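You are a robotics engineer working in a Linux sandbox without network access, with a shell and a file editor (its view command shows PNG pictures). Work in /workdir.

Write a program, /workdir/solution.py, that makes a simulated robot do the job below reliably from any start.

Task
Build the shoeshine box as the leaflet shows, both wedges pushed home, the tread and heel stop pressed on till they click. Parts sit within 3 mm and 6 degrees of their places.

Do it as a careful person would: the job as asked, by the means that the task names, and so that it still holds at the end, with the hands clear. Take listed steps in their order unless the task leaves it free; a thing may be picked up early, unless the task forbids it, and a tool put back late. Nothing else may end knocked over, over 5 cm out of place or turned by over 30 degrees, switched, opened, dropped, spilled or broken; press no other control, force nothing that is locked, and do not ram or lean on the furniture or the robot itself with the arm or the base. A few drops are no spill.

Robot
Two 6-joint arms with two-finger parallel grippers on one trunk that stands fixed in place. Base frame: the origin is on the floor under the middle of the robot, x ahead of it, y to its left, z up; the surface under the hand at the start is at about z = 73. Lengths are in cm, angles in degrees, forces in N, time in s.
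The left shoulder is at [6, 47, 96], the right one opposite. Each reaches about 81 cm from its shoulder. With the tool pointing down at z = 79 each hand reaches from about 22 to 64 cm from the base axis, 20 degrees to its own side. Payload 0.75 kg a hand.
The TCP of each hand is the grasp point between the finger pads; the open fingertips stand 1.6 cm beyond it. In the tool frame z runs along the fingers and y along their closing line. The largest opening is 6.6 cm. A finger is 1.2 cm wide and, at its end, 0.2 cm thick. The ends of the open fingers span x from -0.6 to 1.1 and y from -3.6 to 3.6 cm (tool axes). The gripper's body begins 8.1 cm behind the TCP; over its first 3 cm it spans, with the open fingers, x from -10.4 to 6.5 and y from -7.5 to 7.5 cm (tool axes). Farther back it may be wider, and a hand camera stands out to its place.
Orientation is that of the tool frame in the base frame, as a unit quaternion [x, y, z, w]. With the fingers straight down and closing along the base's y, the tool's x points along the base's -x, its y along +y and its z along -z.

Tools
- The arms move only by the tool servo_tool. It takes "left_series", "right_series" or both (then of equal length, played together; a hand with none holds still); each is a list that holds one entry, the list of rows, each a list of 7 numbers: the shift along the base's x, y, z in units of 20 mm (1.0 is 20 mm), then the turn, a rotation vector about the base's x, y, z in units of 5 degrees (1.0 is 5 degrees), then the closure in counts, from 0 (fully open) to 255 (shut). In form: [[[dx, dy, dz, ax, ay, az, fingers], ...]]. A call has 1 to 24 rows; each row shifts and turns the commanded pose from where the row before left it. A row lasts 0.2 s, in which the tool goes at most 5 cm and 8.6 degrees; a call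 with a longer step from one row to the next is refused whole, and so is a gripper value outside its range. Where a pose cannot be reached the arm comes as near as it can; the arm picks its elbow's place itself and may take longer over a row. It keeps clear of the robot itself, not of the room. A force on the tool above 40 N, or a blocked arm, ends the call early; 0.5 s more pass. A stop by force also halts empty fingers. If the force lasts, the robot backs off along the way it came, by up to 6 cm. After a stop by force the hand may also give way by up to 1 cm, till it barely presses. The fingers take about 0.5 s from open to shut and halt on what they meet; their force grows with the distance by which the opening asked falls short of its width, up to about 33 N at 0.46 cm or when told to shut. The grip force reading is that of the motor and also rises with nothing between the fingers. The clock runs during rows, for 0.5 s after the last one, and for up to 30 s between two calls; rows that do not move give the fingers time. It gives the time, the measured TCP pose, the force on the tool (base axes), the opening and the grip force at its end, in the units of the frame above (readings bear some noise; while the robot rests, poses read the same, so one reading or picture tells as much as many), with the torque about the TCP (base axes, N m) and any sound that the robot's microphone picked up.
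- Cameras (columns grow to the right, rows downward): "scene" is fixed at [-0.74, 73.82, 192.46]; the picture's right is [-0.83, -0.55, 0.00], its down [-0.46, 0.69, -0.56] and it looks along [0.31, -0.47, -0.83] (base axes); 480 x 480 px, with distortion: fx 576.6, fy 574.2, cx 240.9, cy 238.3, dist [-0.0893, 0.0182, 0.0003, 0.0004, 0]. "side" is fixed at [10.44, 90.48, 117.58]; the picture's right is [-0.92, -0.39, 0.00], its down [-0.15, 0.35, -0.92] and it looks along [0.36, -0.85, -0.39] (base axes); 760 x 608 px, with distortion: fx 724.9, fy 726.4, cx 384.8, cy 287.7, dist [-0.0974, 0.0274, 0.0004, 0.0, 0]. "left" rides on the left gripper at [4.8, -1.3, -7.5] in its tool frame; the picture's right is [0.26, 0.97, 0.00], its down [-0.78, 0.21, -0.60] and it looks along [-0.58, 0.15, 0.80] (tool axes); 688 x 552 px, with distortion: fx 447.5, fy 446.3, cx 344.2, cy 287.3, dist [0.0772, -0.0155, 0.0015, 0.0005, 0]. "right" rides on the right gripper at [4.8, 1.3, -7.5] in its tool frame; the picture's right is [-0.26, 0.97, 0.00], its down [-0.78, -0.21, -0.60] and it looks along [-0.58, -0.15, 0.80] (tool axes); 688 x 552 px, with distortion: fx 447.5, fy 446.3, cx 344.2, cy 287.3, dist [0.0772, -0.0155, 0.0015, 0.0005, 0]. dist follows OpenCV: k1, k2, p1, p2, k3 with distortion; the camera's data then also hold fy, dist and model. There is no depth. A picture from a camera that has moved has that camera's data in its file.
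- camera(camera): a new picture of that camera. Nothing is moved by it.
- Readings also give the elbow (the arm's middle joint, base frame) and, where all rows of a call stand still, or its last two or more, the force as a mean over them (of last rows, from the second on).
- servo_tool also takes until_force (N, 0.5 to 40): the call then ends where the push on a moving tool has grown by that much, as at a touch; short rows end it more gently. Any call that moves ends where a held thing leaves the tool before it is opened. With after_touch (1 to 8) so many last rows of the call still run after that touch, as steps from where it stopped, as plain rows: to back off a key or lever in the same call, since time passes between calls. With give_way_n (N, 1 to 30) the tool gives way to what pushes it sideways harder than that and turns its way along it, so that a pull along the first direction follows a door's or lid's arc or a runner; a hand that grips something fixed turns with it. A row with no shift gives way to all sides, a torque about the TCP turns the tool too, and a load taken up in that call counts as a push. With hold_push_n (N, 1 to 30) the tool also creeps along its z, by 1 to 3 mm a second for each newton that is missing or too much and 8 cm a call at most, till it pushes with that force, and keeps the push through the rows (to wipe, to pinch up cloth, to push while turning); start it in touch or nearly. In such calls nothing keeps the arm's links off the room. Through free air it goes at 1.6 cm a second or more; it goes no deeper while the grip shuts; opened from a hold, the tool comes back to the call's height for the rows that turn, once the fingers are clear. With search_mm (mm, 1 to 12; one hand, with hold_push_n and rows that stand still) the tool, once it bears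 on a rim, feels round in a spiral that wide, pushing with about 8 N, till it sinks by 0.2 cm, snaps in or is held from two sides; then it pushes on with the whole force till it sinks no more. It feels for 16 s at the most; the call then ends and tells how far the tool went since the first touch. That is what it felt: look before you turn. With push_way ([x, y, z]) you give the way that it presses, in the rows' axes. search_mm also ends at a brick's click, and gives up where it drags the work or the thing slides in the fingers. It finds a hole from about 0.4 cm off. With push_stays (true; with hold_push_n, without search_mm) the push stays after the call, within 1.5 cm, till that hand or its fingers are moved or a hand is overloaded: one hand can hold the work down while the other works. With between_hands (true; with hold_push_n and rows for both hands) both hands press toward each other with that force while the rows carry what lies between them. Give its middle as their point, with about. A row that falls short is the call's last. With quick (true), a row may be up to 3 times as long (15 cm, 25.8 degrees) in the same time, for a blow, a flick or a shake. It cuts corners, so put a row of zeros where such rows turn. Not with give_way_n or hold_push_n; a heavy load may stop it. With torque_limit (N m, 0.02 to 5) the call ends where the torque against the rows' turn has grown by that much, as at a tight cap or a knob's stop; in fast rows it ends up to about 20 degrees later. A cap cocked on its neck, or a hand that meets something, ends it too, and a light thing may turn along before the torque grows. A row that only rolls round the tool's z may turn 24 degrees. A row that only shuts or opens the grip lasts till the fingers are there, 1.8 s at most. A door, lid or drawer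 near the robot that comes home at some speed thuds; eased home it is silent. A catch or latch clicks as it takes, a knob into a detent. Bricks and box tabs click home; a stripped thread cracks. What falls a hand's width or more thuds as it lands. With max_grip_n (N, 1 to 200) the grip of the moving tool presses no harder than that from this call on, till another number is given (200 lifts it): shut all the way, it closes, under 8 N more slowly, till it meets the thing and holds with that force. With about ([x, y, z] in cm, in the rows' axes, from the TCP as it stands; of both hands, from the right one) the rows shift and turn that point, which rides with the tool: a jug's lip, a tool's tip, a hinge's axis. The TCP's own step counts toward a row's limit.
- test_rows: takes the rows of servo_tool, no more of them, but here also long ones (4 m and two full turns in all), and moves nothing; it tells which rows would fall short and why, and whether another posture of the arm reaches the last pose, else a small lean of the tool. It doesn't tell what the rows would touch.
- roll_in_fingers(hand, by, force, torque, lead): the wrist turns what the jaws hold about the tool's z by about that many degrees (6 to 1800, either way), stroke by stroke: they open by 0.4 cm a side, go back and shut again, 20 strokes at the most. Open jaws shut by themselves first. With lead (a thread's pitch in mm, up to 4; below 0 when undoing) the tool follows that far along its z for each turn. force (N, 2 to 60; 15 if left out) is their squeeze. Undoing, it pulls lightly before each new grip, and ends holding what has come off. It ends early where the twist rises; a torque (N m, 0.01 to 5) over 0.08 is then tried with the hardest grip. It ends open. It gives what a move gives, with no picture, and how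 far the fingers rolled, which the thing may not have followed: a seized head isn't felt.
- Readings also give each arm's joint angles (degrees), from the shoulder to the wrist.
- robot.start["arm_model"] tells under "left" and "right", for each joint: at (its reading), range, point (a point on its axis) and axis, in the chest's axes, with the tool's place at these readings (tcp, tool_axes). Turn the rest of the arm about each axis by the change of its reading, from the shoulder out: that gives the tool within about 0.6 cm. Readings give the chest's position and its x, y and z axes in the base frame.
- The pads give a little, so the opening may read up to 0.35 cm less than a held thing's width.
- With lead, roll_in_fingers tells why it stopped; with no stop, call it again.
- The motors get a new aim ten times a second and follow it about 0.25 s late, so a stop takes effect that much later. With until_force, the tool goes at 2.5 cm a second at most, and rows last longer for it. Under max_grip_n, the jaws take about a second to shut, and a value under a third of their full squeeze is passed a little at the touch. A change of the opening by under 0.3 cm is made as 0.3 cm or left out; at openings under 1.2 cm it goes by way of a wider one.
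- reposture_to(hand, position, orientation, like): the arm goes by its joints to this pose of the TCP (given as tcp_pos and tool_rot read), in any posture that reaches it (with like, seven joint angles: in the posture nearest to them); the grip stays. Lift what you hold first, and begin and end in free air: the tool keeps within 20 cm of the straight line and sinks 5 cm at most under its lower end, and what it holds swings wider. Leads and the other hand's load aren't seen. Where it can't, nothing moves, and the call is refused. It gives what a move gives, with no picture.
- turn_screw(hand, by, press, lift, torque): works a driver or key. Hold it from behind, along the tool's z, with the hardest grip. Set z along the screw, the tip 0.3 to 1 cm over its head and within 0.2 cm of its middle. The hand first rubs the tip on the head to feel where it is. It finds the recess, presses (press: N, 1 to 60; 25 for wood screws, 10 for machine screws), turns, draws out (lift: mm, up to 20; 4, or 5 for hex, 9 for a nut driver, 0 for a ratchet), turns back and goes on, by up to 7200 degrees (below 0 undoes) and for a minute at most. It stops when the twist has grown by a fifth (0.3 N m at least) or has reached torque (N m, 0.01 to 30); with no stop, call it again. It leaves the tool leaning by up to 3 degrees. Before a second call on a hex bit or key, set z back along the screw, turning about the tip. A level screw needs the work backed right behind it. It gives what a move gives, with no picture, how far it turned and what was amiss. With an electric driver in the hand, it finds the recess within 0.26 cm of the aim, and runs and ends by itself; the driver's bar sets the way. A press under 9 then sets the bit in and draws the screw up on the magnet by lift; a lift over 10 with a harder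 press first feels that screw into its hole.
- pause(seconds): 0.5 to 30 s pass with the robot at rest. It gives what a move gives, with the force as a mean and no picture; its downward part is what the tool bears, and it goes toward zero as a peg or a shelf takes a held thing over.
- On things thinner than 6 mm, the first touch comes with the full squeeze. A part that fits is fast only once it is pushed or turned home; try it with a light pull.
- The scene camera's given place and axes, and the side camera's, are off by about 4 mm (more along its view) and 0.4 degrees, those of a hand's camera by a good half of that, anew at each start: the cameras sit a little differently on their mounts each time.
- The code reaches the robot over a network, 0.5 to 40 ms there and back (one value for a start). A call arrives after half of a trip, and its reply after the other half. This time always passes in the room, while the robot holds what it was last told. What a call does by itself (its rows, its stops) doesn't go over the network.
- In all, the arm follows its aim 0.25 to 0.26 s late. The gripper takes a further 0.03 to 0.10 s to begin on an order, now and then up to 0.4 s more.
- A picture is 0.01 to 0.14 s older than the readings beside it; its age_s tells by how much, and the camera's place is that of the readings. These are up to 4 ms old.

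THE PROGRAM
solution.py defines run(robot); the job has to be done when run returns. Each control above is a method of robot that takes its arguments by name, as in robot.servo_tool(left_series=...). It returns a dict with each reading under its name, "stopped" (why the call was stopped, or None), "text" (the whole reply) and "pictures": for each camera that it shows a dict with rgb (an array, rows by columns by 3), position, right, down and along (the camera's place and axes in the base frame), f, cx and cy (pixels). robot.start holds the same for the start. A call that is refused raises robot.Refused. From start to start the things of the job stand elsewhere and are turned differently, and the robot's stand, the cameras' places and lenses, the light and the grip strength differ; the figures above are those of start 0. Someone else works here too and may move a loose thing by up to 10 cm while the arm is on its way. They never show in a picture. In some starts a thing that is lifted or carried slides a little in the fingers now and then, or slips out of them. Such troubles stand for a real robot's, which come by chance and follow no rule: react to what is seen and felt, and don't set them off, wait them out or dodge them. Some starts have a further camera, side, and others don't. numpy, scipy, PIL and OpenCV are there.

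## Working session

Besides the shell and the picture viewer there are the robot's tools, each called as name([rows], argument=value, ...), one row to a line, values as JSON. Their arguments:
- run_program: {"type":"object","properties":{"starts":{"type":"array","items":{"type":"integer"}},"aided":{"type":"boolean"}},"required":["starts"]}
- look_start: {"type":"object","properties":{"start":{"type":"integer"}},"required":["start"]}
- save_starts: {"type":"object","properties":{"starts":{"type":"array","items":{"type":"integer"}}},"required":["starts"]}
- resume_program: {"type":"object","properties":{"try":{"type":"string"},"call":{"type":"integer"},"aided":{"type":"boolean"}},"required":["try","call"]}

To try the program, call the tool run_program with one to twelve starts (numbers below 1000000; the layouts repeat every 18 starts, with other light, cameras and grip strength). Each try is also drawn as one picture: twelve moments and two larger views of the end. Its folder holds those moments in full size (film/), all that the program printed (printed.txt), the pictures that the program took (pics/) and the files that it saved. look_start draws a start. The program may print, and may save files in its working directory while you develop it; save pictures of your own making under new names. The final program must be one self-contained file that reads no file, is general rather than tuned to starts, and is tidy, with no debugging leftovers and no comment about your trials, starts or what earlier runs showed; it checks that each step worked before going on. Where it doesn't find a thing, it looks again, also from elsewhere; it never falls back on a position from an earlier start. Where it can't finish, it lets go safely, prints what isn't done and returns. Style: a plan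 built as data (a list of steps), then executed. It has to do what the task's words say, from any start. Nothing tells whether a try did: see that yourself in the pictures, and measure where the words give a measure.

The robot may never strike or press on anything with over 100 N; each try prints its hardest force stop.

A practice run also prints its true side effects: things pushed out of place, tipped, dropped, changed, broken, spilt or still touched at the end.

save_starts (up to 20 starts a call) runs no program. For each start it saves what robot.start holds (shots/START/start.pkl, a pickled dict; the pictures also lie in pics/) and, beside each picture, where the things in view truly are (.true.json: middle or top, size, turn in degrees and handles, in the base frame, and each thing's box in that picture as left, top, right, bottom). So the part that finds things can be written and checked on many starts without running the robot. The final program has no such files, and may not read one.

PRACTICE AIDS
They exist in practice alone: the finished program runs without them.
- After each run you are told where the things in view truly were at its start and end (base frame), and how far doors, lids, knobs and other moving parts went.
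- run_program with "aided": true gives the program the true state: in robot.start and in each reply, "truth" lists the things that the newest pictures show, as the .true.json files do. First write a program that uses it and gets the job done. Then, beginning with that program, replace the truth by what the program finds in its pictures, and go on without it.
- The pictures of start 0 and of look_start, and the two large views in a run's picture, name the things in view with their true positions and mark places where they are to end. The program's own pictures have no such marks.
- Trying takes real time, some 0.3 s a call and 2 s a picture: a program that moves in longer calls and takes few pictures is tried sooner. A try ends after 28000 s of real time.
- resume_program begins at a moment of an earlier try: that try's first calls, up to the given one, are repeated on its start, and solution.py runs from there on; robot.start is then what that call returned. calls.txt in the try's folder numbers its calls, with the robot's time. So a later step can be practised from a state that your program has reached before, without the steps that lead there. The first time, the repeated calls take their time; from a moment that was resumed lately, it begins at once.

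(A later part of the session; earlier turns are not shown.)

View /tmp/a.png

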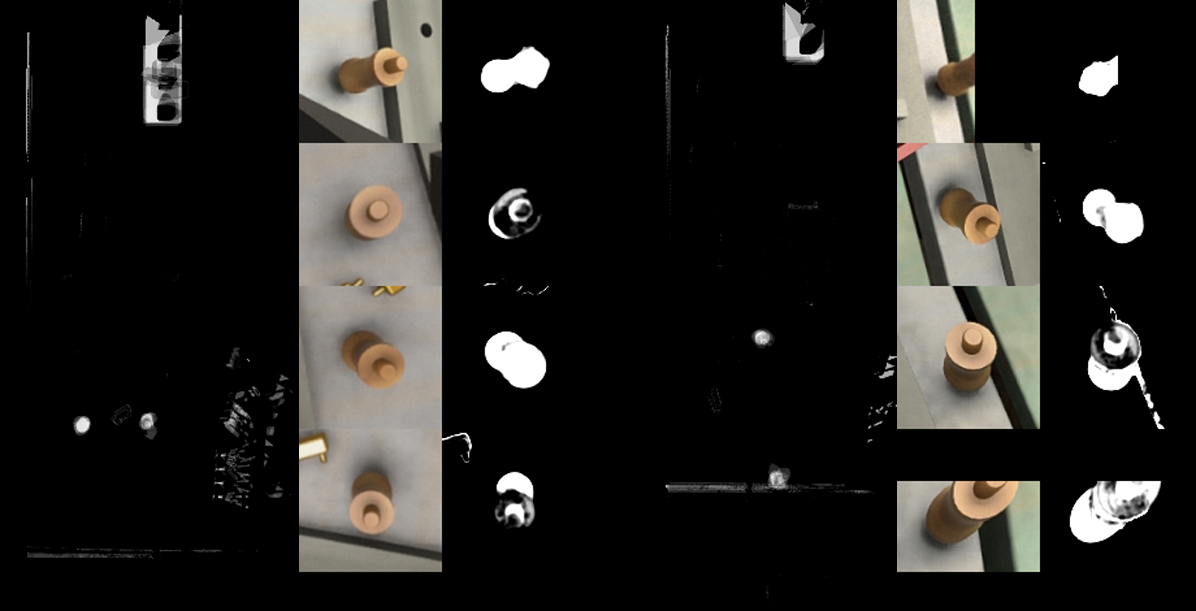

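```bash
cd /workdir; wc src/*; cat src/25_finding.py
```

```text
   174    923   7008 src/00_geometry.py
   192   1354  10431 src/10_parts.py
    69    491   3599 src/15_body.py
   378   2465  20164 src/20_vision.py
   382   2678  21363 src/25_finding.py
   167    829   7435 src/30_motion.py
   322   2304  17331 src/40_planning.py
   315   1730  15954 src/50_workshop.py
   310   2142  16698 src/55_making_room.py
   454   2678  22400 src/60_assembly.py
    97    532   4606 src/65_pressing.py
    78    245   2445 src/70_plan.py
  2938  18371 149434 total


# ---------------------------------------------------------------- finding things anywhere on the table

CELL, MAP_CORNER, MAP_SIZE = 0.3, np.array([14.0, -70.0, TABLE - 0.15]), (230, 470, 90)
HUES = {"red": (-12, 17, 0.25, 9), "brown": (15, 43, 0.09, 0.55), "tan": (42, 67, 0.22, 0.85), "brass": (66, 95, 0.3, 9),
        "gaudy": (-190, 190, 0.45, 9)}
SHADES = {"black": (-2.2, -0.55), "bare": (-0.55, 9)}


def cells_of(points):
    return np.round((points[..., :2] - MAP_CORNER[:2]) / CELL).astype(np.int32)


def band(value, low, high, soft):
    return np.clip(np.minimum(value - low, high - value) / soft + 0.5, 0, 1)


class Table:
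    """The colour that the grey table has in each camera, and where it ends toward the robot and to the right."""

    def __init__(self, views):
        grid = np.array(list(itertools.product(range(26, 58, 2), range(-38, 50, 2), [TABLE])))
        seen = {side: np.vstack([sample(view.rgb, view.project(grid)[0])[view.shows(grid)] + 1.0
                                 for view in views if view.side == side]) for side in SIDES}
        self.white = {side: np.median(rgb / rgb[:, 1:2], 0) for side, rgb in seen.items()}
        self.edge, self.end = MAP_CORNER[:2]

    def find_rim(self, views, things):
        """Finds where the table ends, coming from things that stand on it."""
        bare = Atlas(views, "bare", self).level(0)
        nearest = max(min(cells_of(thing.skin)[:, 0].min() for thing in things), 1)
        right, left = cells_of(np.array([(0, -25), (0, 30)]))[:, 1]
        edge = np.flatnonzero(np.r_[0, np.percentile(bare[right:left, :nearest], 65, axis=0)] < 0.5)[-1]
        end = np.flatnonzero(np.r_[0, np.percentile(bare[:right, edge + 8:edge + 80], 65, axis=1)] < 0.5)[-1]
        self.edge, self.end = MAP_CORNER[:2] + CELL * np.array([edge, end])


def coloured(view, colour, white):
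    """How surely each pixel has a colour; for grey, the logarithm of its brightness."""
    rgb = np.log(cv2.GaussianBlur(view.rgb.astype(np.float32), (0, 0), 1) / white.astype(np.float32) + 5)
    warm, yellow = rgb[..., 0] - rgb[..., 1], rgb[..., 1] - rgb[..., 2]
    hue, saturation, light = np.degrees(np.arctan2(yellow, warm)), np.hypot(warm, yellow), rgb[..., 1]
    if colour == "grey":
        return light
    if colour in SHADES:
        return band(saturation, -1, 0.15, 0.05) * band(light - np.percentile(light[::4, ::4], 70), *SHADES[colour], 0.15)
    low, high, pale, deep = HUES[colour]
    sure = band(hue, low, high, 6) * band(saturation, pale, deep, pale / 2.5)
    return cv2.morphologyEx(sure, cv2.MORPH_CLOSE, np.ones((17, 17))) if colour == "brass" else sure


class Atlas:
    """What many views say of one colour, laid over each other at each height above the table."""

    def __init__(self, views, colour, table, known=()):
        self.views, self.layers, self.levels = views, [], {}
        for view in views:
            rows, columns = view.rgb.shape[:2]
            ahead, _, up = ((a * np.arange(columns) + b * np.arange(rows)[:, None] + c).astype(np.float32)
                            for a, b, c in view.pose[:3, :3] @ np.linalg.inv(view.matrix))
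            on_table = (table.edge - view.eye[0]) * up + (view.eye[2] - TABLE) * ahead > 0
            weight = view.open_pixels * np.clip(-up - 0.2, 0, 0.5)
            for thing in known:
                if colour in (thing.kind.colour, "gaudy") and view.project(thing.skin)[1].any():
                    shade = cv2.convexHull(view.project(thing.skin)[0].astype(np.int32))
                    cv2.fillConvexPoly(weight, shade, 0)
                    cv2.polylines(weight, [shade], True, 0, 9)
            layer = np.dstack([coloured(view, colour, table.white[view.side]), weight]).astype(np.float32)
            self.layers.append(cv2.undistort(layer, view.matrix, view.dist))
            self.layers[-1][..., 1] *= on_table

    def from_above(self, height):
        """Each view's value and weight as they fall on a level plane."""
        plane = np.array([(CELL, 0, MAP_CORNER[0]), (0, CELL, MAP_CORNER[1]), (0, 0, height), (0, 0, 1)])
        for view, layer in zip(self.views, self.layers):
            warped = cv2.warpPerspective(layer, view.matrix @ inverse(view.pose)[:3] @ plane, MAP_SIZE[:2],
                                         flags=cv2.INTER_LINEAR | cv2.WARP_INVERSE_MAP)
            yield warped[..., 0], warped[..., 1]

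    def level(self, k):
        if k not in self.levels:
            total, weights = np.zeros((2, MAP_SIZE[1], MAP_SIZE[0]), np.float32)
            for value, weight in self.from_above(MAP_CORNER[2] + k * CELL):
                total, weights = total + value * weight, weights + weight
            self.levels[k] = total / (weights + 0.25)
        return self.levels[k]

    def at(self, points):
        cells = np.round((points - MAP_CORNER) / CELL).astype(int).clip(0, np.subtract(MAP_SIZE, 1))
        used = np.bincount(cells[..., 2].ravel()) > 0
        stack = np.stack([self.level(k) for k in np.flatnonzero(used)])
        return stack[(np.cumsum(used) - 1)[cells[..., 2]], cells[..., 1], cells[..., 0]]


def distinct(poses, scores, half, count):
    """The best of the poses in which a box with these half sizes lies in clearly different ways."""
    axes = poses[:, :3, :3]
    marks = np.c_[poses[:, :3, 3], ((axes * half) @ np.swapaxes(axes, 1, 2)).reshape(-1, 9)]
    scores, kept = scores.copy(), []
    while len(kept) < count and np.isfinite(scores.max()):
        kept.append(scores.argmax())
        scores[np.abs(marks - marks[kept[-1]]).max(1) < 1.5] = -np.inf
    return kept


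def remoteness(points, origin):
    """How much less believable it is that a thing which was at the origin, if that is known, is now at the points."""
    return 0 if origin is None else 0.008 * np.maximum(np.linalg.norm((points - origin)[..., :2], axis=-1) - 15, 0)


def hunt_by_colour(atlas, things, free, heights, origin):
    """Motions that bring the things, as one body, onto their colour, each with its score.

    The body turns about the vertical; a free one may also rise and tilt.
    """
    random = np.random.default_rng(0)
    skin = np.vstack([thing.skin for thing in things])
    low, high = skin.min(0), skin.max(0)
    points = random.uniform(low - (1.3, 1.3, 0), high + (1.3, 1.3, 0), (6000, 3))
    depth = np.min([thing.distance(points) for thing in things], 0)
    middle = (low + high) / 2 * (1, 1, 0) + np.median(points[depth < 0, 2]) * Z
    inside, around = (points[m][:50] - middle for m in (depth < -0.15, (depth > 0.7) & (depth < 1.3)))
    size = np.linalg.norm(inside, axis=1).max()

    def scores(poses):
        within, without = (atlas.at(carry(poses, points)).mean(-1) for points in (inside, around))
        return within - 0.8 * without - remoteness(poses[..., :3, 3], origin)

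    tries = []
    for height in np.minimum(middle[2] + np.array(heights), TABLE + 25):
        level = atlas.level(round((height - MAP_CORNER[2]) / CELL))
        cells = np.argwhere(level > 0.6 * min(level.max(), 0.6))[:, ::-1]
        if len(cells):
            turns = turn(Z, random.uniform(0, 360, 8000))
            places = MAP_CORNER[:2] + CELL * random.choice(cells, 8000) - (turns @ random.choice(inside, 8000)[..., None])[:, :2, 0]
            poses = frame(turns, np.c_[places, np.full(8000, height)])
            tries.append(poses[np.argsort(-scores(poses))[:2000]])
    if not tries:
        return []
    poses = np.vstack(tries)
    poses = poses[distinct(poses, scores(poses), (high - low) / 2, 16)]
    for step in np.geomspace(0.8, 0.1, 10):
        twists = random.normal(0, step, (len(poses), 60, 6)) * (1, 1, 0.5 * free, 0.7 * free / size, 0.7 * free / size, 1 / size)
        twists[:, 0] = 0
        turns = Rotation.from_rotvec(twists[..., 3:].reshape(-1, 3)).as_matrix().reshape(len(poses), -1, 3, 3)
        near = frame(turns @ poses[:, None, :3, :3], poses[:, None, :3, 3] + twists[..., :3])
        sunk = np.maximum(TABLE - carry(near, inside)[..., 2].min(-1), 0)
        poses = near[np.arange(len(poses)), (scores(near) - sunk - 0.1 * (1 - near[..., 2, 2])).argmax(1)]
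    found = scores(poses)
    return [(poses[k] @ frame(place=-middle), found[k]) for k in distinct(poses, found, (high - low) / 2, 6)]


def hunt_by_outline(atlas, thing, known, height):
    """Motions that bring the top outline of a flat grey thing onto edges that all views agree on."""
    prism = thing.kind.prisms[0]
    total, weights = np.zeros(MAP_SIZE[1::-1] + (2,), np.float32), 0.25
    for value, weight in atlas.from_above(TABLE + height + prism.high):
        dx, dy = (cv2.Sobel(value, cv2.CV_32F, *order) / 8 for order in ((1, 0), (0, 1)))
        weight = cv2.erode(weight, np.ones((3, 3)))
        total += np.dstack([dx * dx - dy * dy, 2 * dx * dy]) * (weight / (dx * dx + dy * dy + 0.03 ** 2))[..., None]
        weights = weights + weight
    total = cv2.GaussianBlur(total / weights[..., None], (0, 0), 0.8)
    for other in known:
        if other.skin[:, 2].max() > TABLE + height + 0.6:
            shade = cv2.convexHull(cells_of(other.skin))
            cv2.polylines(cv2.fillConvexPoly(total, shade, (0, 0)), [shade], True, (0, 0), 3)
    rows = prism.edges()
    rows = rows[(rows[:, 2] == prism.high) & (np.abs(rows[:, 5]) < 0.5)]
    half, poses, scores = int(thing.kind.reach / CELL) + 2, [], []
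    padded = cv2.copyMakeBorder(total, half, half, half, half, cv2.BORDER_CONSTANT)
    for yaw in np.arange(0, 360, 3):
        cells = np.round(carry(at(yaw=yaw), rows[:, :3])[:, :2] / CELL).astype(int) + half
        double = 2 * (np.arctan2(rows[:, 7], rows[:, 6]) + np.radians(yaw))
        pattern = np.zeros((2 * half + 1, 2 * half + 1, 2), np.float32)
        np.add.at(pattern, (cells[:, 1], cells[:, 0]), np.c_[np.cos(double), np.sin(double)] * rows[:, 12:13])
        match = cv2.matchTemplate(padded, pattern, cv2.TM_CCORR) / rows[:, 12].sum()
        _, best, _, cell = cv2.minMaxLoc(match)
        poses.append(at(*(MAP_CORNER[:2] + CELL * np.array(cell)), TABLE + height, yaw))
        scores.append(best)
    poses, scores = np.array(poses), np.array(scores)
    return [(poses[k] @ inverse(thing.pose), 2 * scores[k]) for k in distinct(poses, scores, thing.kind.half, 4)]


def nearest_views(views, things, others, count=8):
    """The views that show the things largest."""
    points = np.vstack([thing.skin[::len(thing.kind.skin) // 12 + 1] for thing in things])
    sizes = np.array([view.shows(points, others).mean() / np.linalg.norm(view.eye - points.mean(0)) for view in views])
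    return [views[k] for k in np.argsort(-sizes)[:count] if sizes[k] > 0]


def in_plain_view(views, thing, things):
    points, others = thing.skin[::len(thing.kind.skin) // 30 + 1], [other for other in things if other is not thing]
    return sum(view.shows(points, others).mean() > 0.5 for view in views) > 1


def footing(thing, others):
    """How far a thing floats over the table and the other things; below zero, how far it sinks into them."""
    skin = thing.skin
    return min([skin[:, 2].min() - TABLE] + [other.distance(skin).min() for other in others])


def tried(views, things, known, lift, tilt, free):
    """Fits a guess to the edges in the views, and says how believable it is then."""
    shaped = [thing for thing in things if thing.kind.colour]
    views, before = [copy.copy(view) for view in nearest_views(views, shaped, known)], shaped[0].pose
    if len(views) < 2:
        return 0.0
    swing = min(25 / shaped[0].kind.reach, 8)
    for scale in (1, 0.4):
        group = Group(shaped, lying(0.3, swing, lift, tilt * swing) * scale)
        fit(views, [group], known + things, 12, view_spread=0.7, most=70)
    for thing in things[len(shaped):]:
        thing.pose = shaped[0].pose @ inverse(before) @ thing.pose
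    shown = np.mean([len(nearest_views(views, [thing], known)) > 1 for thing in shaped])
    if not free:
        return group.support * shown
    sunk = max([np.mean(other.distance(things[0].skin) < -0.15) for other in known], default=0)
    return group.support * shown - 0.5 * max(abs(footing(things[0], known)) - 0.15, 0) - sunk


def tumbles(views, things, known):
    """The best few motions, tilts included, for bringing a body onto edges near it."""
    kind = things[0].kind
    lengths = np.hypot(np.roll(kind.half, 1), np.roll(kind.half, 2))
    wide = spread(things[0].pose, (0.8, 0.8, 0.8), np.minimum(55 / lengths, 25))
    return scan(nearest_views(views, things, known, 5), Group(things, wide), known + things, 2)


def guesses(views, body, motion, middle, known, free):
    """Poses worth a try for a body that was roughly found, each with how free it is to rise and to tilt."""
    level = at(*carry(motion, middle)[:2], yaw=heading(motion)) @ at(*-middle[:2])
    for flip in (frame(), at(*middle[:2], yaw=180) @ at(*-middle[:2])):
        yield level @ flip, 0.15, 0.05
        if free:
            lowest = max(carry(motion, middle)[2] - middle[2] - 2, 0)
            lift = next((z for z in np.arange(lowest, 30, 0.1) if abs(footing(
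                Thing(body[0].kind, at(z=z) @ level @ flip @ body[0].pose), known)) < 0.06), 0)
            if lift > 0.4:
                yield at(z=lift) @ level @ flip, 0.15, 0.05
            yield motion @ flip, 0.25, 1.0
    if free:
        for better in tumbles(views, moved(body, motion), known):
            yield better @ motion, 0.25, 1.0


def moved(things, motion):
    return [replace(thing, pose=motion @ thing.pose) for thing in things]


def racked(thing, known):
    return thing.pose[2, 2] > 0.98 and abs(thing.skin[:, 2].min() - TABLE - 0.8) < 0.4 and any(
        other.kind is RACK and other.distance(thing.skin).min() < 0.3 for other in known)


def near_hint(views, hint, known, free):
    """Looks for a body where it was last seen, and round about. Returns how believable the best try is, and that."""
    kind, best = hint[0].kind, moved(hint, frame())
    belief = tried(views, best, known, 0.1, 0.3 if free else 0.05, free)
    note("   hint", kind.name, belief, best[0].middle - hint[0].middle)
    others = []
    if belief < 0.62 and kind.reach > 4:
        wide = spread(hint[0].pose, (9, 0.2, 0.1), (3, 0.5, 1)) if racked(hint[0], known) else lying(3.2, 14)
        others += list(scan(nearest_views(views, hint, known, 5), Group(hint, wide), known + hint))
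    if belief < 0.62 and free:
        others += list(tumbles(views, hint, known))
    for motion in others:
        things = moved(hint, motion)
        belief, best = max((belief, best), (tried(views, things, known, 0.1, 0.3 if free else 0.05, free), things),
                           key=lambda pair: pair[0])
        note("   scan", kind.name, belief, best[0].middle - hint[0].middle)
    return belief, best


def anywhere(views, atlas, bodies, known, free, heights, origin):
    """Looks for any of the bodies all over the table. Returns how believable the best try is, and that."""
    kind, most, best, options = bodies[0][0].kind, 0.0, None, []
    middles = [np.mean([thing.middle for thing in body if thing.kind.colour == kind.colour], 0) for body in bodies]
    for rank, body in enumerate(bodies):
        alike = [thing for thing in body if thing.kind.colour == kind.colour]
        found = (sum((hunt_by_outline(atlas, body[0], known, height) for height in heights), [])
                 if kind.colour == "grey" else hunt_by_colour(atlas, alike, free, heights, origin))
        options += [(score, carry(motion, middles[rank]), rank, motion) for motion, score in found if score > 0.15]
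    options.sort(key=lambda option: -option[0])
    for tries in range(6):
        if not options or most > (0.64 if tries > 2 or kind.reach > 5 else 0.78):
            break
        top, place = options[0][:2]
        here = {option[2]: option[3] for option in options[::-1]
                if np.linalg.norm((option[1] - place)[:2]) < 1.5 and option[0] > 0.7 * top}
        options = [option for option in options if np.linalg.norm((option[1] - place)[:2]) >= 1.5]
        for rank in sorted(here):
            for motion, lift, tilt in guesses(views, bodies[rank], here[rank], middles[rank], known, free):
                things = moved(bodies[rank], motion)
                belief = tried(views, things, known, lift, tilt, free) - 0.03 * (rank > 0) - 0.03 * tilt
                belief -= remoteness(things[0].middle, origin)
                if belief > most:
                    most, best = belief, things
                if most > 0.85:
                    return most, best
    return most, best


def lying_ways(kind, rolls=None):
    return [[Thing(kind, kind.resting(turn(X, roll)))] for roll in rolls or kind.rolls]


def find(views, table, bodies, known, free=False, hint=None, wrong=()):
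    """Finds one of the bodies (lists of things, the likeliest first) and returns it where it is, or None.

    A hint is the body where it was last seen. A free body may lie on others, or lean on them.
    Things that were wrongly taken for it are passed over.
    """
    kind = bodies[0][0].kind
    doubtful, sure = (0.45, 0.8) if kind.reach < 4 else (0.52, 0.62)
    tries = [near_hint(views, hint, known, free)] if hint else []
    if hint and tries[0][0] > sure:
        return tries[0][1]
    atlas = Atlas(views, kind.colour, table, [*known, *wrong] if kind.colour != "grey" else ())
    tries, origin = [(belief + 0.07, things) for belief, things in tries], hint[0].middle if hint else None
    tries.append(anywhere(views, atlas, bodies, known, free, [0, 1.4] if free else [0], origin))
    if free and max(belief for belief, _ in tries) < doubtful + 0.15:
        tops = [thing.skin[:, 2].max() - TABLE for thing in known if np.min(remoteness(thing.skin, origin)) == 0]
        raised = np.unique(np.round(tops)) if kind.colour == "grey" else np.arange(3, max(tops, default=0) + 1, 1.5)
        leaning = lying_ways(kind, (30, 60, 120, 150)) if kind.reach > 5 and kind.colour != "grey" else []
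        for ways, heights in ((leaning, [0]), (bodies, raised[(raised > 2) & (raised < 23)])):
            if len(ways) and len(heights) and max(belief for belief, _ in tries) < sure:
                belief, things = anywhere(views, atlas, ways, known, free, heights, origin)
                tries.append((belief - 0.04, things))
    belief, best = max(tries, key=lambda pair: pair[0])
    note("   found", kind.name, np.array([t[0] for t in tries]), best and best[0].middle, best and best[0].pose[2, :3])
    return best if belief > doubtful else None


def table_plan(things, usable=None):
    """A function that tells how far points lie, seen from above, from the things and from what is not usable."""
    free = np.ones(MAP_SIZE[1::-1], np.uint8) if usable is None else usable.copy()
    for thing in things:
        cv2.fillConvexPoly(free, cv2.convexHull(cells_of(thing.skin)), 0)
    gaps = (cv2.distanceTransform(free, cv2.DIST_L2, 5) - cv2.distanceTransform(1 - free, cv2.DIST_L2, 5)) * CELL

    def gap(points):
        cells = cells_of(points).clip(0, np.subtract(MAP_SIZE[:2], 1))
        return gaps[cells[..., 1], cells[..., 0]]

    return gap


class Surroundings:
    """Which part of the table top is there for the work, and the room taken by whatever else stands about."""

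    CORNER, SIZE = np.array([0, -90, TABLE]), (110, 180, 50)

    def __init__(self, views, pairs, things, table):
        kit, self.edge = np.vstack([thing.skin for thing in things]), table.edge
        rim = cv2.convexHull(cells_of(np.vstack([kit, kit * Y + self.edge * X])))
        self.top = cv2.fillConvexPoly(np.zeros(MAP_SIZE[1::-1], np.uint8), rim, 1)
        inside = table_plan([], self.top)
        self.top = cv2.dilate(self.top, np.ones((9, 9)))
        edge, end = cells_of(np.array([table.edge, table.end]))
        self.top[:end + 1] = self.top[:, :edge] = 0

        points, miss, sine = meetings(np.array([view.pose for view in views]), pairs)
        points = points[(np.abs(miss) < 0.003) & (sine > 0.12) & (points[:, 2] > TABLE + 1) & (points[:, 0] > 22)]
        points = points[cKDTree(points).query_ball_point(points, 0.5, return_length=True) > 2]
        points = points[(np.min([thing.distance(points) for thing in things], 0) > 1.5) & (inside(points) < 5)]
        gaudy = Atlas(views, "gaudy", table, things)
        spots = np.argwhere(np.dstack([gaudy.level(k) for k in range(0, 45, 3)]) > 0.6)
        spots = MAP_CORNER + CELL * spots[:, (1, 0, 2)] * (1, 1, 3)
        apart_from = table_plan([thing for thing in things if thing.kind.reach < 4 or thing.kind is TRAY])
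        points = np.vstack([points, spots[(inside(spots) < -1.5) & (apart_from(spots) > 9) & (spots[:, 0] > 22)]])
        grid = np.stack(np.meshgrid(*map(np.arange, self.SIZE[:2]), indexing="ij"), -1)
        height = np.minimum(0.9 * (-inside(grid + self.CORNER[:2]) - 7), 12)
        height[:19] = -1
        cells = np.round(points - self.CORNER).astype(int)
        cells = cells[((cells >= 0) & (cells < self.SIZE)).all(1)]
        np.maximum.at(height, (cells[:, 0], cells[:, 1]), cells[:, 2])
        self.field = (distance_transform_edt(np.arange(self.SIZE[2]) > height[..., None]) - 1.5).astype(np.float32)

    def distance(self, points):
        cells = np.round(points - self.CORNER).astype(int).clip(0, np.subtract(self.SIZE, 1))
        return self.field[cells[..., 0], cells[..., 1], cells[..., 2]]
```

```bash
cd /workdir; cat src/50_workshop.py; cat src/70_plan.py
```

```text
# ---------------------------------------------------------------- hands and eyes together

SURVEY = np.array([
    (-25, 5, 95, 10, 110, -30), (25, -15, 120, -45, 65, -105), (45, 0, 115, -60, 65, -110), (60, 5, 100, -45, 45, -110),
    (45, 10, 85, -25, 65, -130), (55, 30, 55, -30, 75, -125), (10, 5, 90, 10, 110, 0), (55, 35, 50, 20, 105, 50),
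    (35, 30, 50, 30, 90, 100), (0, -30, 125, 35, 80, 75), (0, 0, 100, 40, 65, 70)], float)
LIFT, ABOVE_ALL = 4.5, 107.0
FLAT_KINDS = (FLOOR, BRIDGE, TRAY, FOOTREST)
SMALL_KINDS = (TREAD, PILLAR, WEDGE, HEEL)
PART_KINDS = (BRIDGE, FOOTREST, SIDE, DIVIDER, END, *SMALL_KINDS)
SQUASH = {TREAD: 1.5, PILLAR: 0.75}


class Workshop:
    """The robot with what it knows of the table, and its basic skills."""

    def __init__(self, robot):
        self.rig, self.scene = Rig(robot), Scene()
        self.arms = list(self.rig.arms.values())
        self.lens, self.table, self.site, self.reserved, self.rack_drawn = {}, None, None, [], False

    @property
    def box(self):
        return [thing for thing in self.scene.things if thing.seat is not None]

    def built(self, *kinds):
        return [thing for thing in self.box if thing.kind in kinds]

    def loose(self, *kinds):
        return [thing for thing in self.scene.of(*(kinds or PART_KINDS)) if thing.seat is None]

    def needed(self, kind):
        if not self.loose(kind):
            raise Trouble(f"the {kind.name} is not found")
        return self.loose(kind)

    def go(self, arm, goal, dwell=0, elbow_room=1.5):
        """Goes to joint angles if there is a free way, and says whether there was one."""
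        other = self.rig.other(arm)
        free = np.isfinite(goal).all() and ball_gap(bulk(arm, goal), bulk(other, other.q)) > elbow_room
        path = route(self.scene, arm, goal, other) if free else None
        if path is not None:
            self.rig.follow(arm, path, dwell)
            if arm.adrift:
                self.rig.anchor(arm)
        return path is not None

    def move(self, arm, goal, elbow_room):
        """Goes to joint angles, after sending the other arm away if that is near or in the way, and free to go."""
        other = self.rig.other(arm)
        free = not (other.held and other.held.seat is not None)
        if not (self.go(arm, goal, 1, elbow_room if free else 1.0) or (free and self.go(other, PARK) and self.go(arm, goal, 1))):
            raise Trouble(f"the {arm.side} arm finds no way")

    @contextmanager
    def shunning(self, tool):
        """Marks a tool pose as one to avoid, if trouble comes of it."""
        try:
            yield
        except Trouble:
            if not any(arm.held and arm.slipped for arm in self.arms):
                self.scene.shunned.append(tool)
            raise

    def travel(self, arm, tool, elbow_room=7.0):
        with self.shunning(tool):
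            self.move(arm, arm.solve(tool), elbow_room)

    def park(self, arm):
        if np.abs(arm.q - PARK).max() > 8:
            self.move(arm, PARK, 1.0)

    def picture(self, arm):
        self.lens[arm.side] = self.rig.picture(arm)
        return self.lens[arm.side]

    def first_survey(self):
        """Looks over the table from high up, calibrates the arms on what is seen, and finds the kit."""
        rig, views = self.rig, []
        for arm in self.arms:
            rig.slide(arm, frame(arm.tool[:3, :3], (*arm.tool[:2, 3], ABOVE_ALL)), 2)
            rig.follow(arm, stepped(arm, [arm.q, PARK]))
            rig.anchor(arm)
        for arm in self.arms:
            for q in SURVEY:
                rig.follow(arm, stepped(arm, [arm.q, q]), dwell=2)
                views.append(self.picture(arm))
            rig.follow(arm, stepped(arm, [arm.q, PARK]))
        self.understand(views)

    def understand(self, views):
        calibration, pairs = self.rig.calibration, matched_spots(views)
        calibration.update(calibrate_by_texture(views, pairs))
        for view in views:
            view.calibrate(calibration)
        self.table, known = Table(views), []
        for body in [stocked_rack(), *(lying_ways(kind)[0] for kind in FLAT_KINDS)]:
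            for thing, level in zip(find(views, self.table, [body], known) or [], body):
                known.append(Thing(thing.kind, at(*thing.pose[:2, 3], level.pose[2, 3], heading(thing.pose))))
        if len(known) < 8:
            raise Trouble("the kit is not found")
        for width in (12, 6):
            groups = [Group([thing], lying(0.25, 1.0, 0.02, 0.05)) for thing in known if thing.kind.colour]
            fit(views, groups, known, width, width / 12, calibration, most=80)
            for view in views:
                view.calibrate(calibration)
        self.scene.things = known
        self.table.find_rim(views, known)
        self.find_missing(views)
        self.scene.surroundings = Surroundings(views, pairs, self.scene.things, self.table)

    def find_missing(self, views):
        for kind in dict.fromkeys(FLAT_KINDS + PART_KINDS):
            for _ in range(kind.count - len(self.scene.of(kind))):
                self.scene.things += find(views, self.table, lying_ways(kind), self.scene.things, kind in PART_KINDS) or []

    def find_again(self, views, thing, trusted=True):
        """Finds a loose thing in the views and says whether it did. A small one that is not trusted lies elsewhere."""
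        kind = thing.kind
        hint, wrong = ([thing], []) if trusted or kind not in SMALL_KINDS else (None, [thing])
        found = find(views, self.table, lying_ways(kind), self.scene.but(thing), kind in PART_KINDS, hint, wrong)
        if found:
            thing.pose = min(found[0].pose @ kind.twins, key=lambda pose: apart(pose, thing.pose)[1])
        return bool(found)

    def find_box(self, views):
        """Finds the box as a whole. Parts that are no longer in it count as loose again."""
        box = self.box
        found = find(views, self.table, [box], self.scene.but(*box), hint=box)
        for thing, there in zip(box, found or ()):
            thing.pose = there.pose
        groups = [Group([thing], lying(0.08, 0.5, 0.06, 0.4)) for thing in box]
        fit([copy.copy(view) for view in views], groups, self.scene.things, 6, 0.7, most=80)
        note("   stock", [(g.things[0].kind.name, round(float(g.support), 2), int(g.seen)) for g in groups])
        for thing, group in zip(box, groups):
            if thing.kind is not FLOOR and group.support < 0.35 and group.seen > 60:
                thing.seat, thing.home = None, False
        if len(self.box) == 1 and np.greater(apart(self.box[0].pose, self.site), (2, 6)).any():
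            self.box[0].seat = None

    def take_stock(self, missing):
        """Looks over the whole table again with the hands that are free, and finds anew whatever has moved."""
        views, dropped = [], []
        for arm in self.arms:
            if arm.held and arm.slipped:
                part, arm.held = arm.held, None
                if part.seat is None:
                    part.pose = at(*part.middle[:2], 0, heading(part.pose)) @ part.kind.resting(np.eye(3))
                    dropped.append(part)
        for arm in self.arms:
            self.park(arm)
        for arm in self.arms:
            if not arm.held:
                self.rig.grip(arm, WIDEST)
                views += [self.picture(arm) for q in SURVEY if self.go(arm, q, 2)]
                self.park(arm)
        if self.box:
            self.find_box(views)
        resting = self.scene.but(*self.box, *self.scene.of(RACK), *(arm.held for arm in self.arms))
        for thing in sorted(resting, key=lambda thing: (thing is missing or thing in dropped, -thing.kind.reach)):
            if thing in dropped or in_plain_view(views, thing, self.scene.things):
                self.find_again(views, thing, thing is not missing)
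        self.find_missing(views)

    def look(self, arm, targets, point, count, views=(), distances=(18, 24, 30), spared=()):
        """Adds pictures from those places that tell most about the targets near a point.

        Room is spared for postures that the other arm is about to take.
        """
        other, views = self.rig.other(arm), list(views)
        if not count:
            return views
        obstacle = np.vstack([bulk(other, q) for q in (other.q, *spared) if np.isfinite(q).all()])
        postures, costs = vantages(self.scene, arm, obstacle, point, distances)
        some = np.random.default_rng(int(self.rig.reply["clock"])).permutation(len(costs))[:45]
        postures, costs = postures[some], costs[some]

        def told(view):
            return np.array([telling(view, thing, self.scene.things, point) for thing in targets])

        gains = np.array([told(self.lens[arm.side].imagined(
            {arm.side: (q, WIDEST), other.side: (other.q, other.opening)}, self.rig.calibration)) for q in postures])
        known, wanted = np.eye(6) * 25 + sum(map(told, views)), len(views) + count
        for _ in range(min(len(costs), count + 4)):
            doubts = np.trace(np.linalg.inv(known + gains), axis1=-1, axis2=-2)
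            best = np.argmin(np.log(doubts).mean(1) + 0.12 * costs)
            costs[best] = np.inf
            if self.go(arm, postures[best], 2):
                self.rig.grip(arm, WIDEST)
                views.append(self.picture(arm))
                known = known + gains[best]
            if len(views) == wanted:
                break
        return views

    def inspect(self, thing, slack=1.5):
        """Looks closely at a loose thing, which may be off by the slack, and learns exactly how it lies.

        If it is not there, the hand looks from farther off, and then closely again where it is.
        """
        for _ in range(3):
            arm = min((a for a in self.arms if not a.held), key=lambda a: np.linalg.norm(a.linkage.shoulder - thing.middle))
            self.park(self.rig.other(arm))
            before, wide = thing.middle, slack > 2
            distances = np.array([18, 24, 30]) + wide * (6 + 0.6 * thing.kind.reach)
            views = self.look(arm, [thing], before, 4 if slack > 9 else 3, distances=distances)
            if len(views) > 1 and self.find_again(views, thing):
                if np.linalg.norm(thing.middle - before) < min(slack, 4):
                    return
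                slack = 1.5
            elif slack > 9:
                break
            else:
                slack = 10
        raise Trouble(f"the {thing.kind.name} is not where it was", thing)

    def measure(self, views, groups, width=12):
        """Fits the groups to the views. What is held is taken to ride with its hand from view to view."""
        for view in views:
            view.calibrate(self.rig.calibration)
            view.drift = {arm.held: view.arms[arm.side].tool @ inverse(arm.tool) for arm in self.arms if arm.held}
        note() if not (before := [group.things[0].pose for group in groups]) else None
        fit(views, groups, self.scene.things, width)
        for arm in self.arms:
            if arm.held:
                arm.grasp = inverse(arm.tool) @ arm.held.pose
        note("  fit", len(views), *["| %s %d %d %.2f %s" % (g.things[0].kind.name, len(g.things), g.seen, g.support, twist_to(p, g.things[0].pose)) for g, p in zip(groups, before)])

    def in_hand(self, arm, shift=0.2, swing=2.5):
        """How a held part may sit otherwise than thought: least along the jaws, and swung most about them."""
        short = np.clip(5 / arm.held.kind.reach, 0.7, 1.6)
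        return Group([arm.held], spread(arm.tool, (shift, 0.05, shift), short * swing * np.array([0.5, 1, 0.5])),
                     carry(arm.tool, PAD))

    def has_moved(self, views, group, wide):
        """If the views bear out badly how a group stands, searches a wide spread for a clearly better pose."""
        things, before = group.things, [thing.pose for thing in group.things]
        best = least = (max(group.support + 0.15, 0.6 if len(views) > 1 else 0.75), frame())
        for motion in scan(views, replace(group, spread=wide), self.scene.things) if group.support < 0.65 else ():
            for thing, pose in zip(things, before):
                thing.pose = motion @ pose
            trial = replace(group)
            fit([copy.copy(view) for view in views], [trial], self.scene.things)
            best = max(best, (trial.support, things[0].pose @ inverse(before[0])), key=lambda pair: pair[0])
        for thing, pose in zip(things, before):
            thing.pose = best[1] @ pose
        note("  SLID", things[0].kind.name, group.support, best[0], twist_to(before[0], things[0].pose)) if best is not least else None
        return best is not least

    def has_slid(self, arm, views, support):
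        """Says whether a held part has slid or swung in the fingers, and learns how it sits then."""
        far = min(0.4 * arm.held.kind.reach, 2)
        slid = self.has_moved(views, replace(self.in_hand(arm, 0.1, 1.2), support=support),
                              spread(arm.tool, (far, 0.04, far), (1, 20, 1)))
        arm.grasp = inverse(arm.tool) @ arm.held.pose
        return slid

    def reach_for(self, arm, thing, grasp):
        """Closes the fingers on a thing, after a last look from just above it."""
        rig, before, above = self.rig, thing.pose, backed(thing.pose @ grasp.pose, rise=grasp.rise)
        if not self.scene.room(arm, arm.solve(above), arm.opening, self.scene.things) > 0.5:
            rig.grip(arm, grasp.opening)
        self.travel(arm, above)
        group = Group([thing], lying(0.08, 3 / thing.kind.reach, 0.06, 2 / thing.kind.reach))
        self.measure([self.picture(arm)], [group])
        if group.support < 0.3 and group.seen > 15:
            thing.pose = before
            raise Trouble(f"the {thing.kind.name} is not where it was")
        rig.grip(arm, grasp.opening)
        goal = thing.pose @ grasp.pose
        with self.shunning(goal):
            rig.settle(arm, backed(goal, 2.8, grasp.rise), within=(0.12, 0.12, 0.3))
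            rig.settle(arm, backed(goal, 0.5, grasp.rise), within=(0.12, 0.12, 0.2), step=0.7, tries=3)
            rig.settle(arm, goal, within=(0.15, 0.15, 0.1), step=0.4, tries=2)
            note("  at grasp", twist_to(goal, arm.tool))
            rig.grip(arm, 0)
            note("  closed", arm.opening, grasp.width, twist_to(goal, arm.tool))
            arm.grip, arm.squeezed = grasp, arm.opening
            if not -SQUASH.get(thing.kind, 0.45) < arm.opening - grasp.width < 0.25:
                self.let_go(arm)
                raise Trouble(f"the fingers missed the {thing.kind.name}")
        miss = inverse(arm.tool) @ goal
        squared = frame(spin(spin_of(miss[:3, :3]) * Y), miss[:3, 3] * (1, 0, 1))
        arm.held, arm.grasp, arm.tries = thing, squared @ inverse(grasp.pose), 0

    def take(self, arm, thing, grasp):
        self.reach_for(arm, thing, grasp)
        self.rig.slide(arm, shifted(arm.tool, 1.0 * Z), 0.35)
        self.rig.slide(arm, shifted(arm.tool, (LIFT - 1) * Z), 0.8)
        self.check_grip(arm)

    def check_grip(self, arm):
        if arm.slipped:
            raise Trouble(f"the {arm.held.kind.name} slipped out of the {arm.side} hand")

    def let_go(self, arm):
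        arm.held = None
        self.rig.grip(arm, arm.grip.opening)
        self.rig.slide(arm, backed(arm.tool, rise=arm.grip.rise), 0.8)

    def set_down(self, arm, pose):
        part = arm.held
        self.travel(arm, shifted(pose, 3 * Z) @ inverse(arm.grasp))
        self.check_grip(arm)
        views, held = [self.picture(arm)], self.in_hand(arm, 0.1, 2)
        self.measure(views, [held])
        self.has_slid(arm, views, held.support)
        goal = pose @ inverse(arm.grasp)
        with self.shunning(goal):
            self.rig.settle(arm, shifted(goal, 0.6 * Z), within=(0.2, 0.2, 0.15))
            self.rig.slide(arm, shifted(goal, -0.05 * Z), 0.25)
        part.pose = pose
        self.let_go(arm)


# ---------------------------------------------------------------- the plan

@dataclass
class Step:
    name: str
    do: callable
    done: callable


def mounting(kind):
    return [Step(f"put in the {kind.name}" + f" no. {k + 1}" * (kind.count > 1),
                 lambda shop, seat=seat: mount(shop, kind, seat),
                 lambda shop, seat=seat: seated(shop, seat)) for k, seat in enumerate(SEATS[kind])]


def pressing(name, do, *kinds):
    return Step(name, do, lambda shop: sum(part.home for part in shop.built(*kinds)) == sum(kind.count for kind in kinds))


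PLAN = [
    Step("find the kit", Workshop.first_survey, lambda shop: shop.scene.surroundings),
    Step("lay the floor ready", lay_floor, lambda shop: shop.box),
    *mounting(END),
    *mounting(SIDE),
    *mounting(DIVIDER),
    *mounting(BRIDGE),
    *mounting(WEDGE),
    pressing("push the wedges home", drive_wedges, WEDGE),
    *mounting(PILLAR),
    *mounting(FOOTREST),
    *mounting(TREAD),
    *mounting(HEEL),
    pressing("press on the tread and the heel stop", click_on, TREAD, HEEL),
]
PATIENCE = 5


def execute(shop):
    """Does the first step that is not done, again and again. After trouble it takes stock and tries anew."""
    failures, last = dict.fromkeys([step.name for step in PLAN], 0), None
    while step := next((step for step in PLAN if not step.done(shop)), None):
        checkpoint(shop, step.name)
        try:
            if last and shop.scene.surroundings:
                shop.take_stock(getattr(last, "missing", None))
                adopt(shop)
            else:
                step.do(shop)
            last = None
        except (Trouble, ValueError, IndexError, cv2.error) as trouble:
            print(f"{step.name}: {trouble}")
            note(traceback.format_exc(-4))
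            failures[step.name], last = failures[step.name] + 1, trouble
            if failures[step.name] > PATIENCE:
                return


def withdraw(shop):
    """Puts down whatever is still held, and takes the hands away."""
    for arm in shop.arms * 2:
        with suppress(Trouble):
            if arm.held and not arm.slipped:
                put_away(shop, arm)
        with suppress(Trouble):
            shop.park(arm)


def run(robot):
    shop = Workshop(robot)
    try:
        execute(shop)
    finally:
        withdraw(shop)
    for step in PLAN:
        if not step.done(shop):
            print("not done:", step.name)
```

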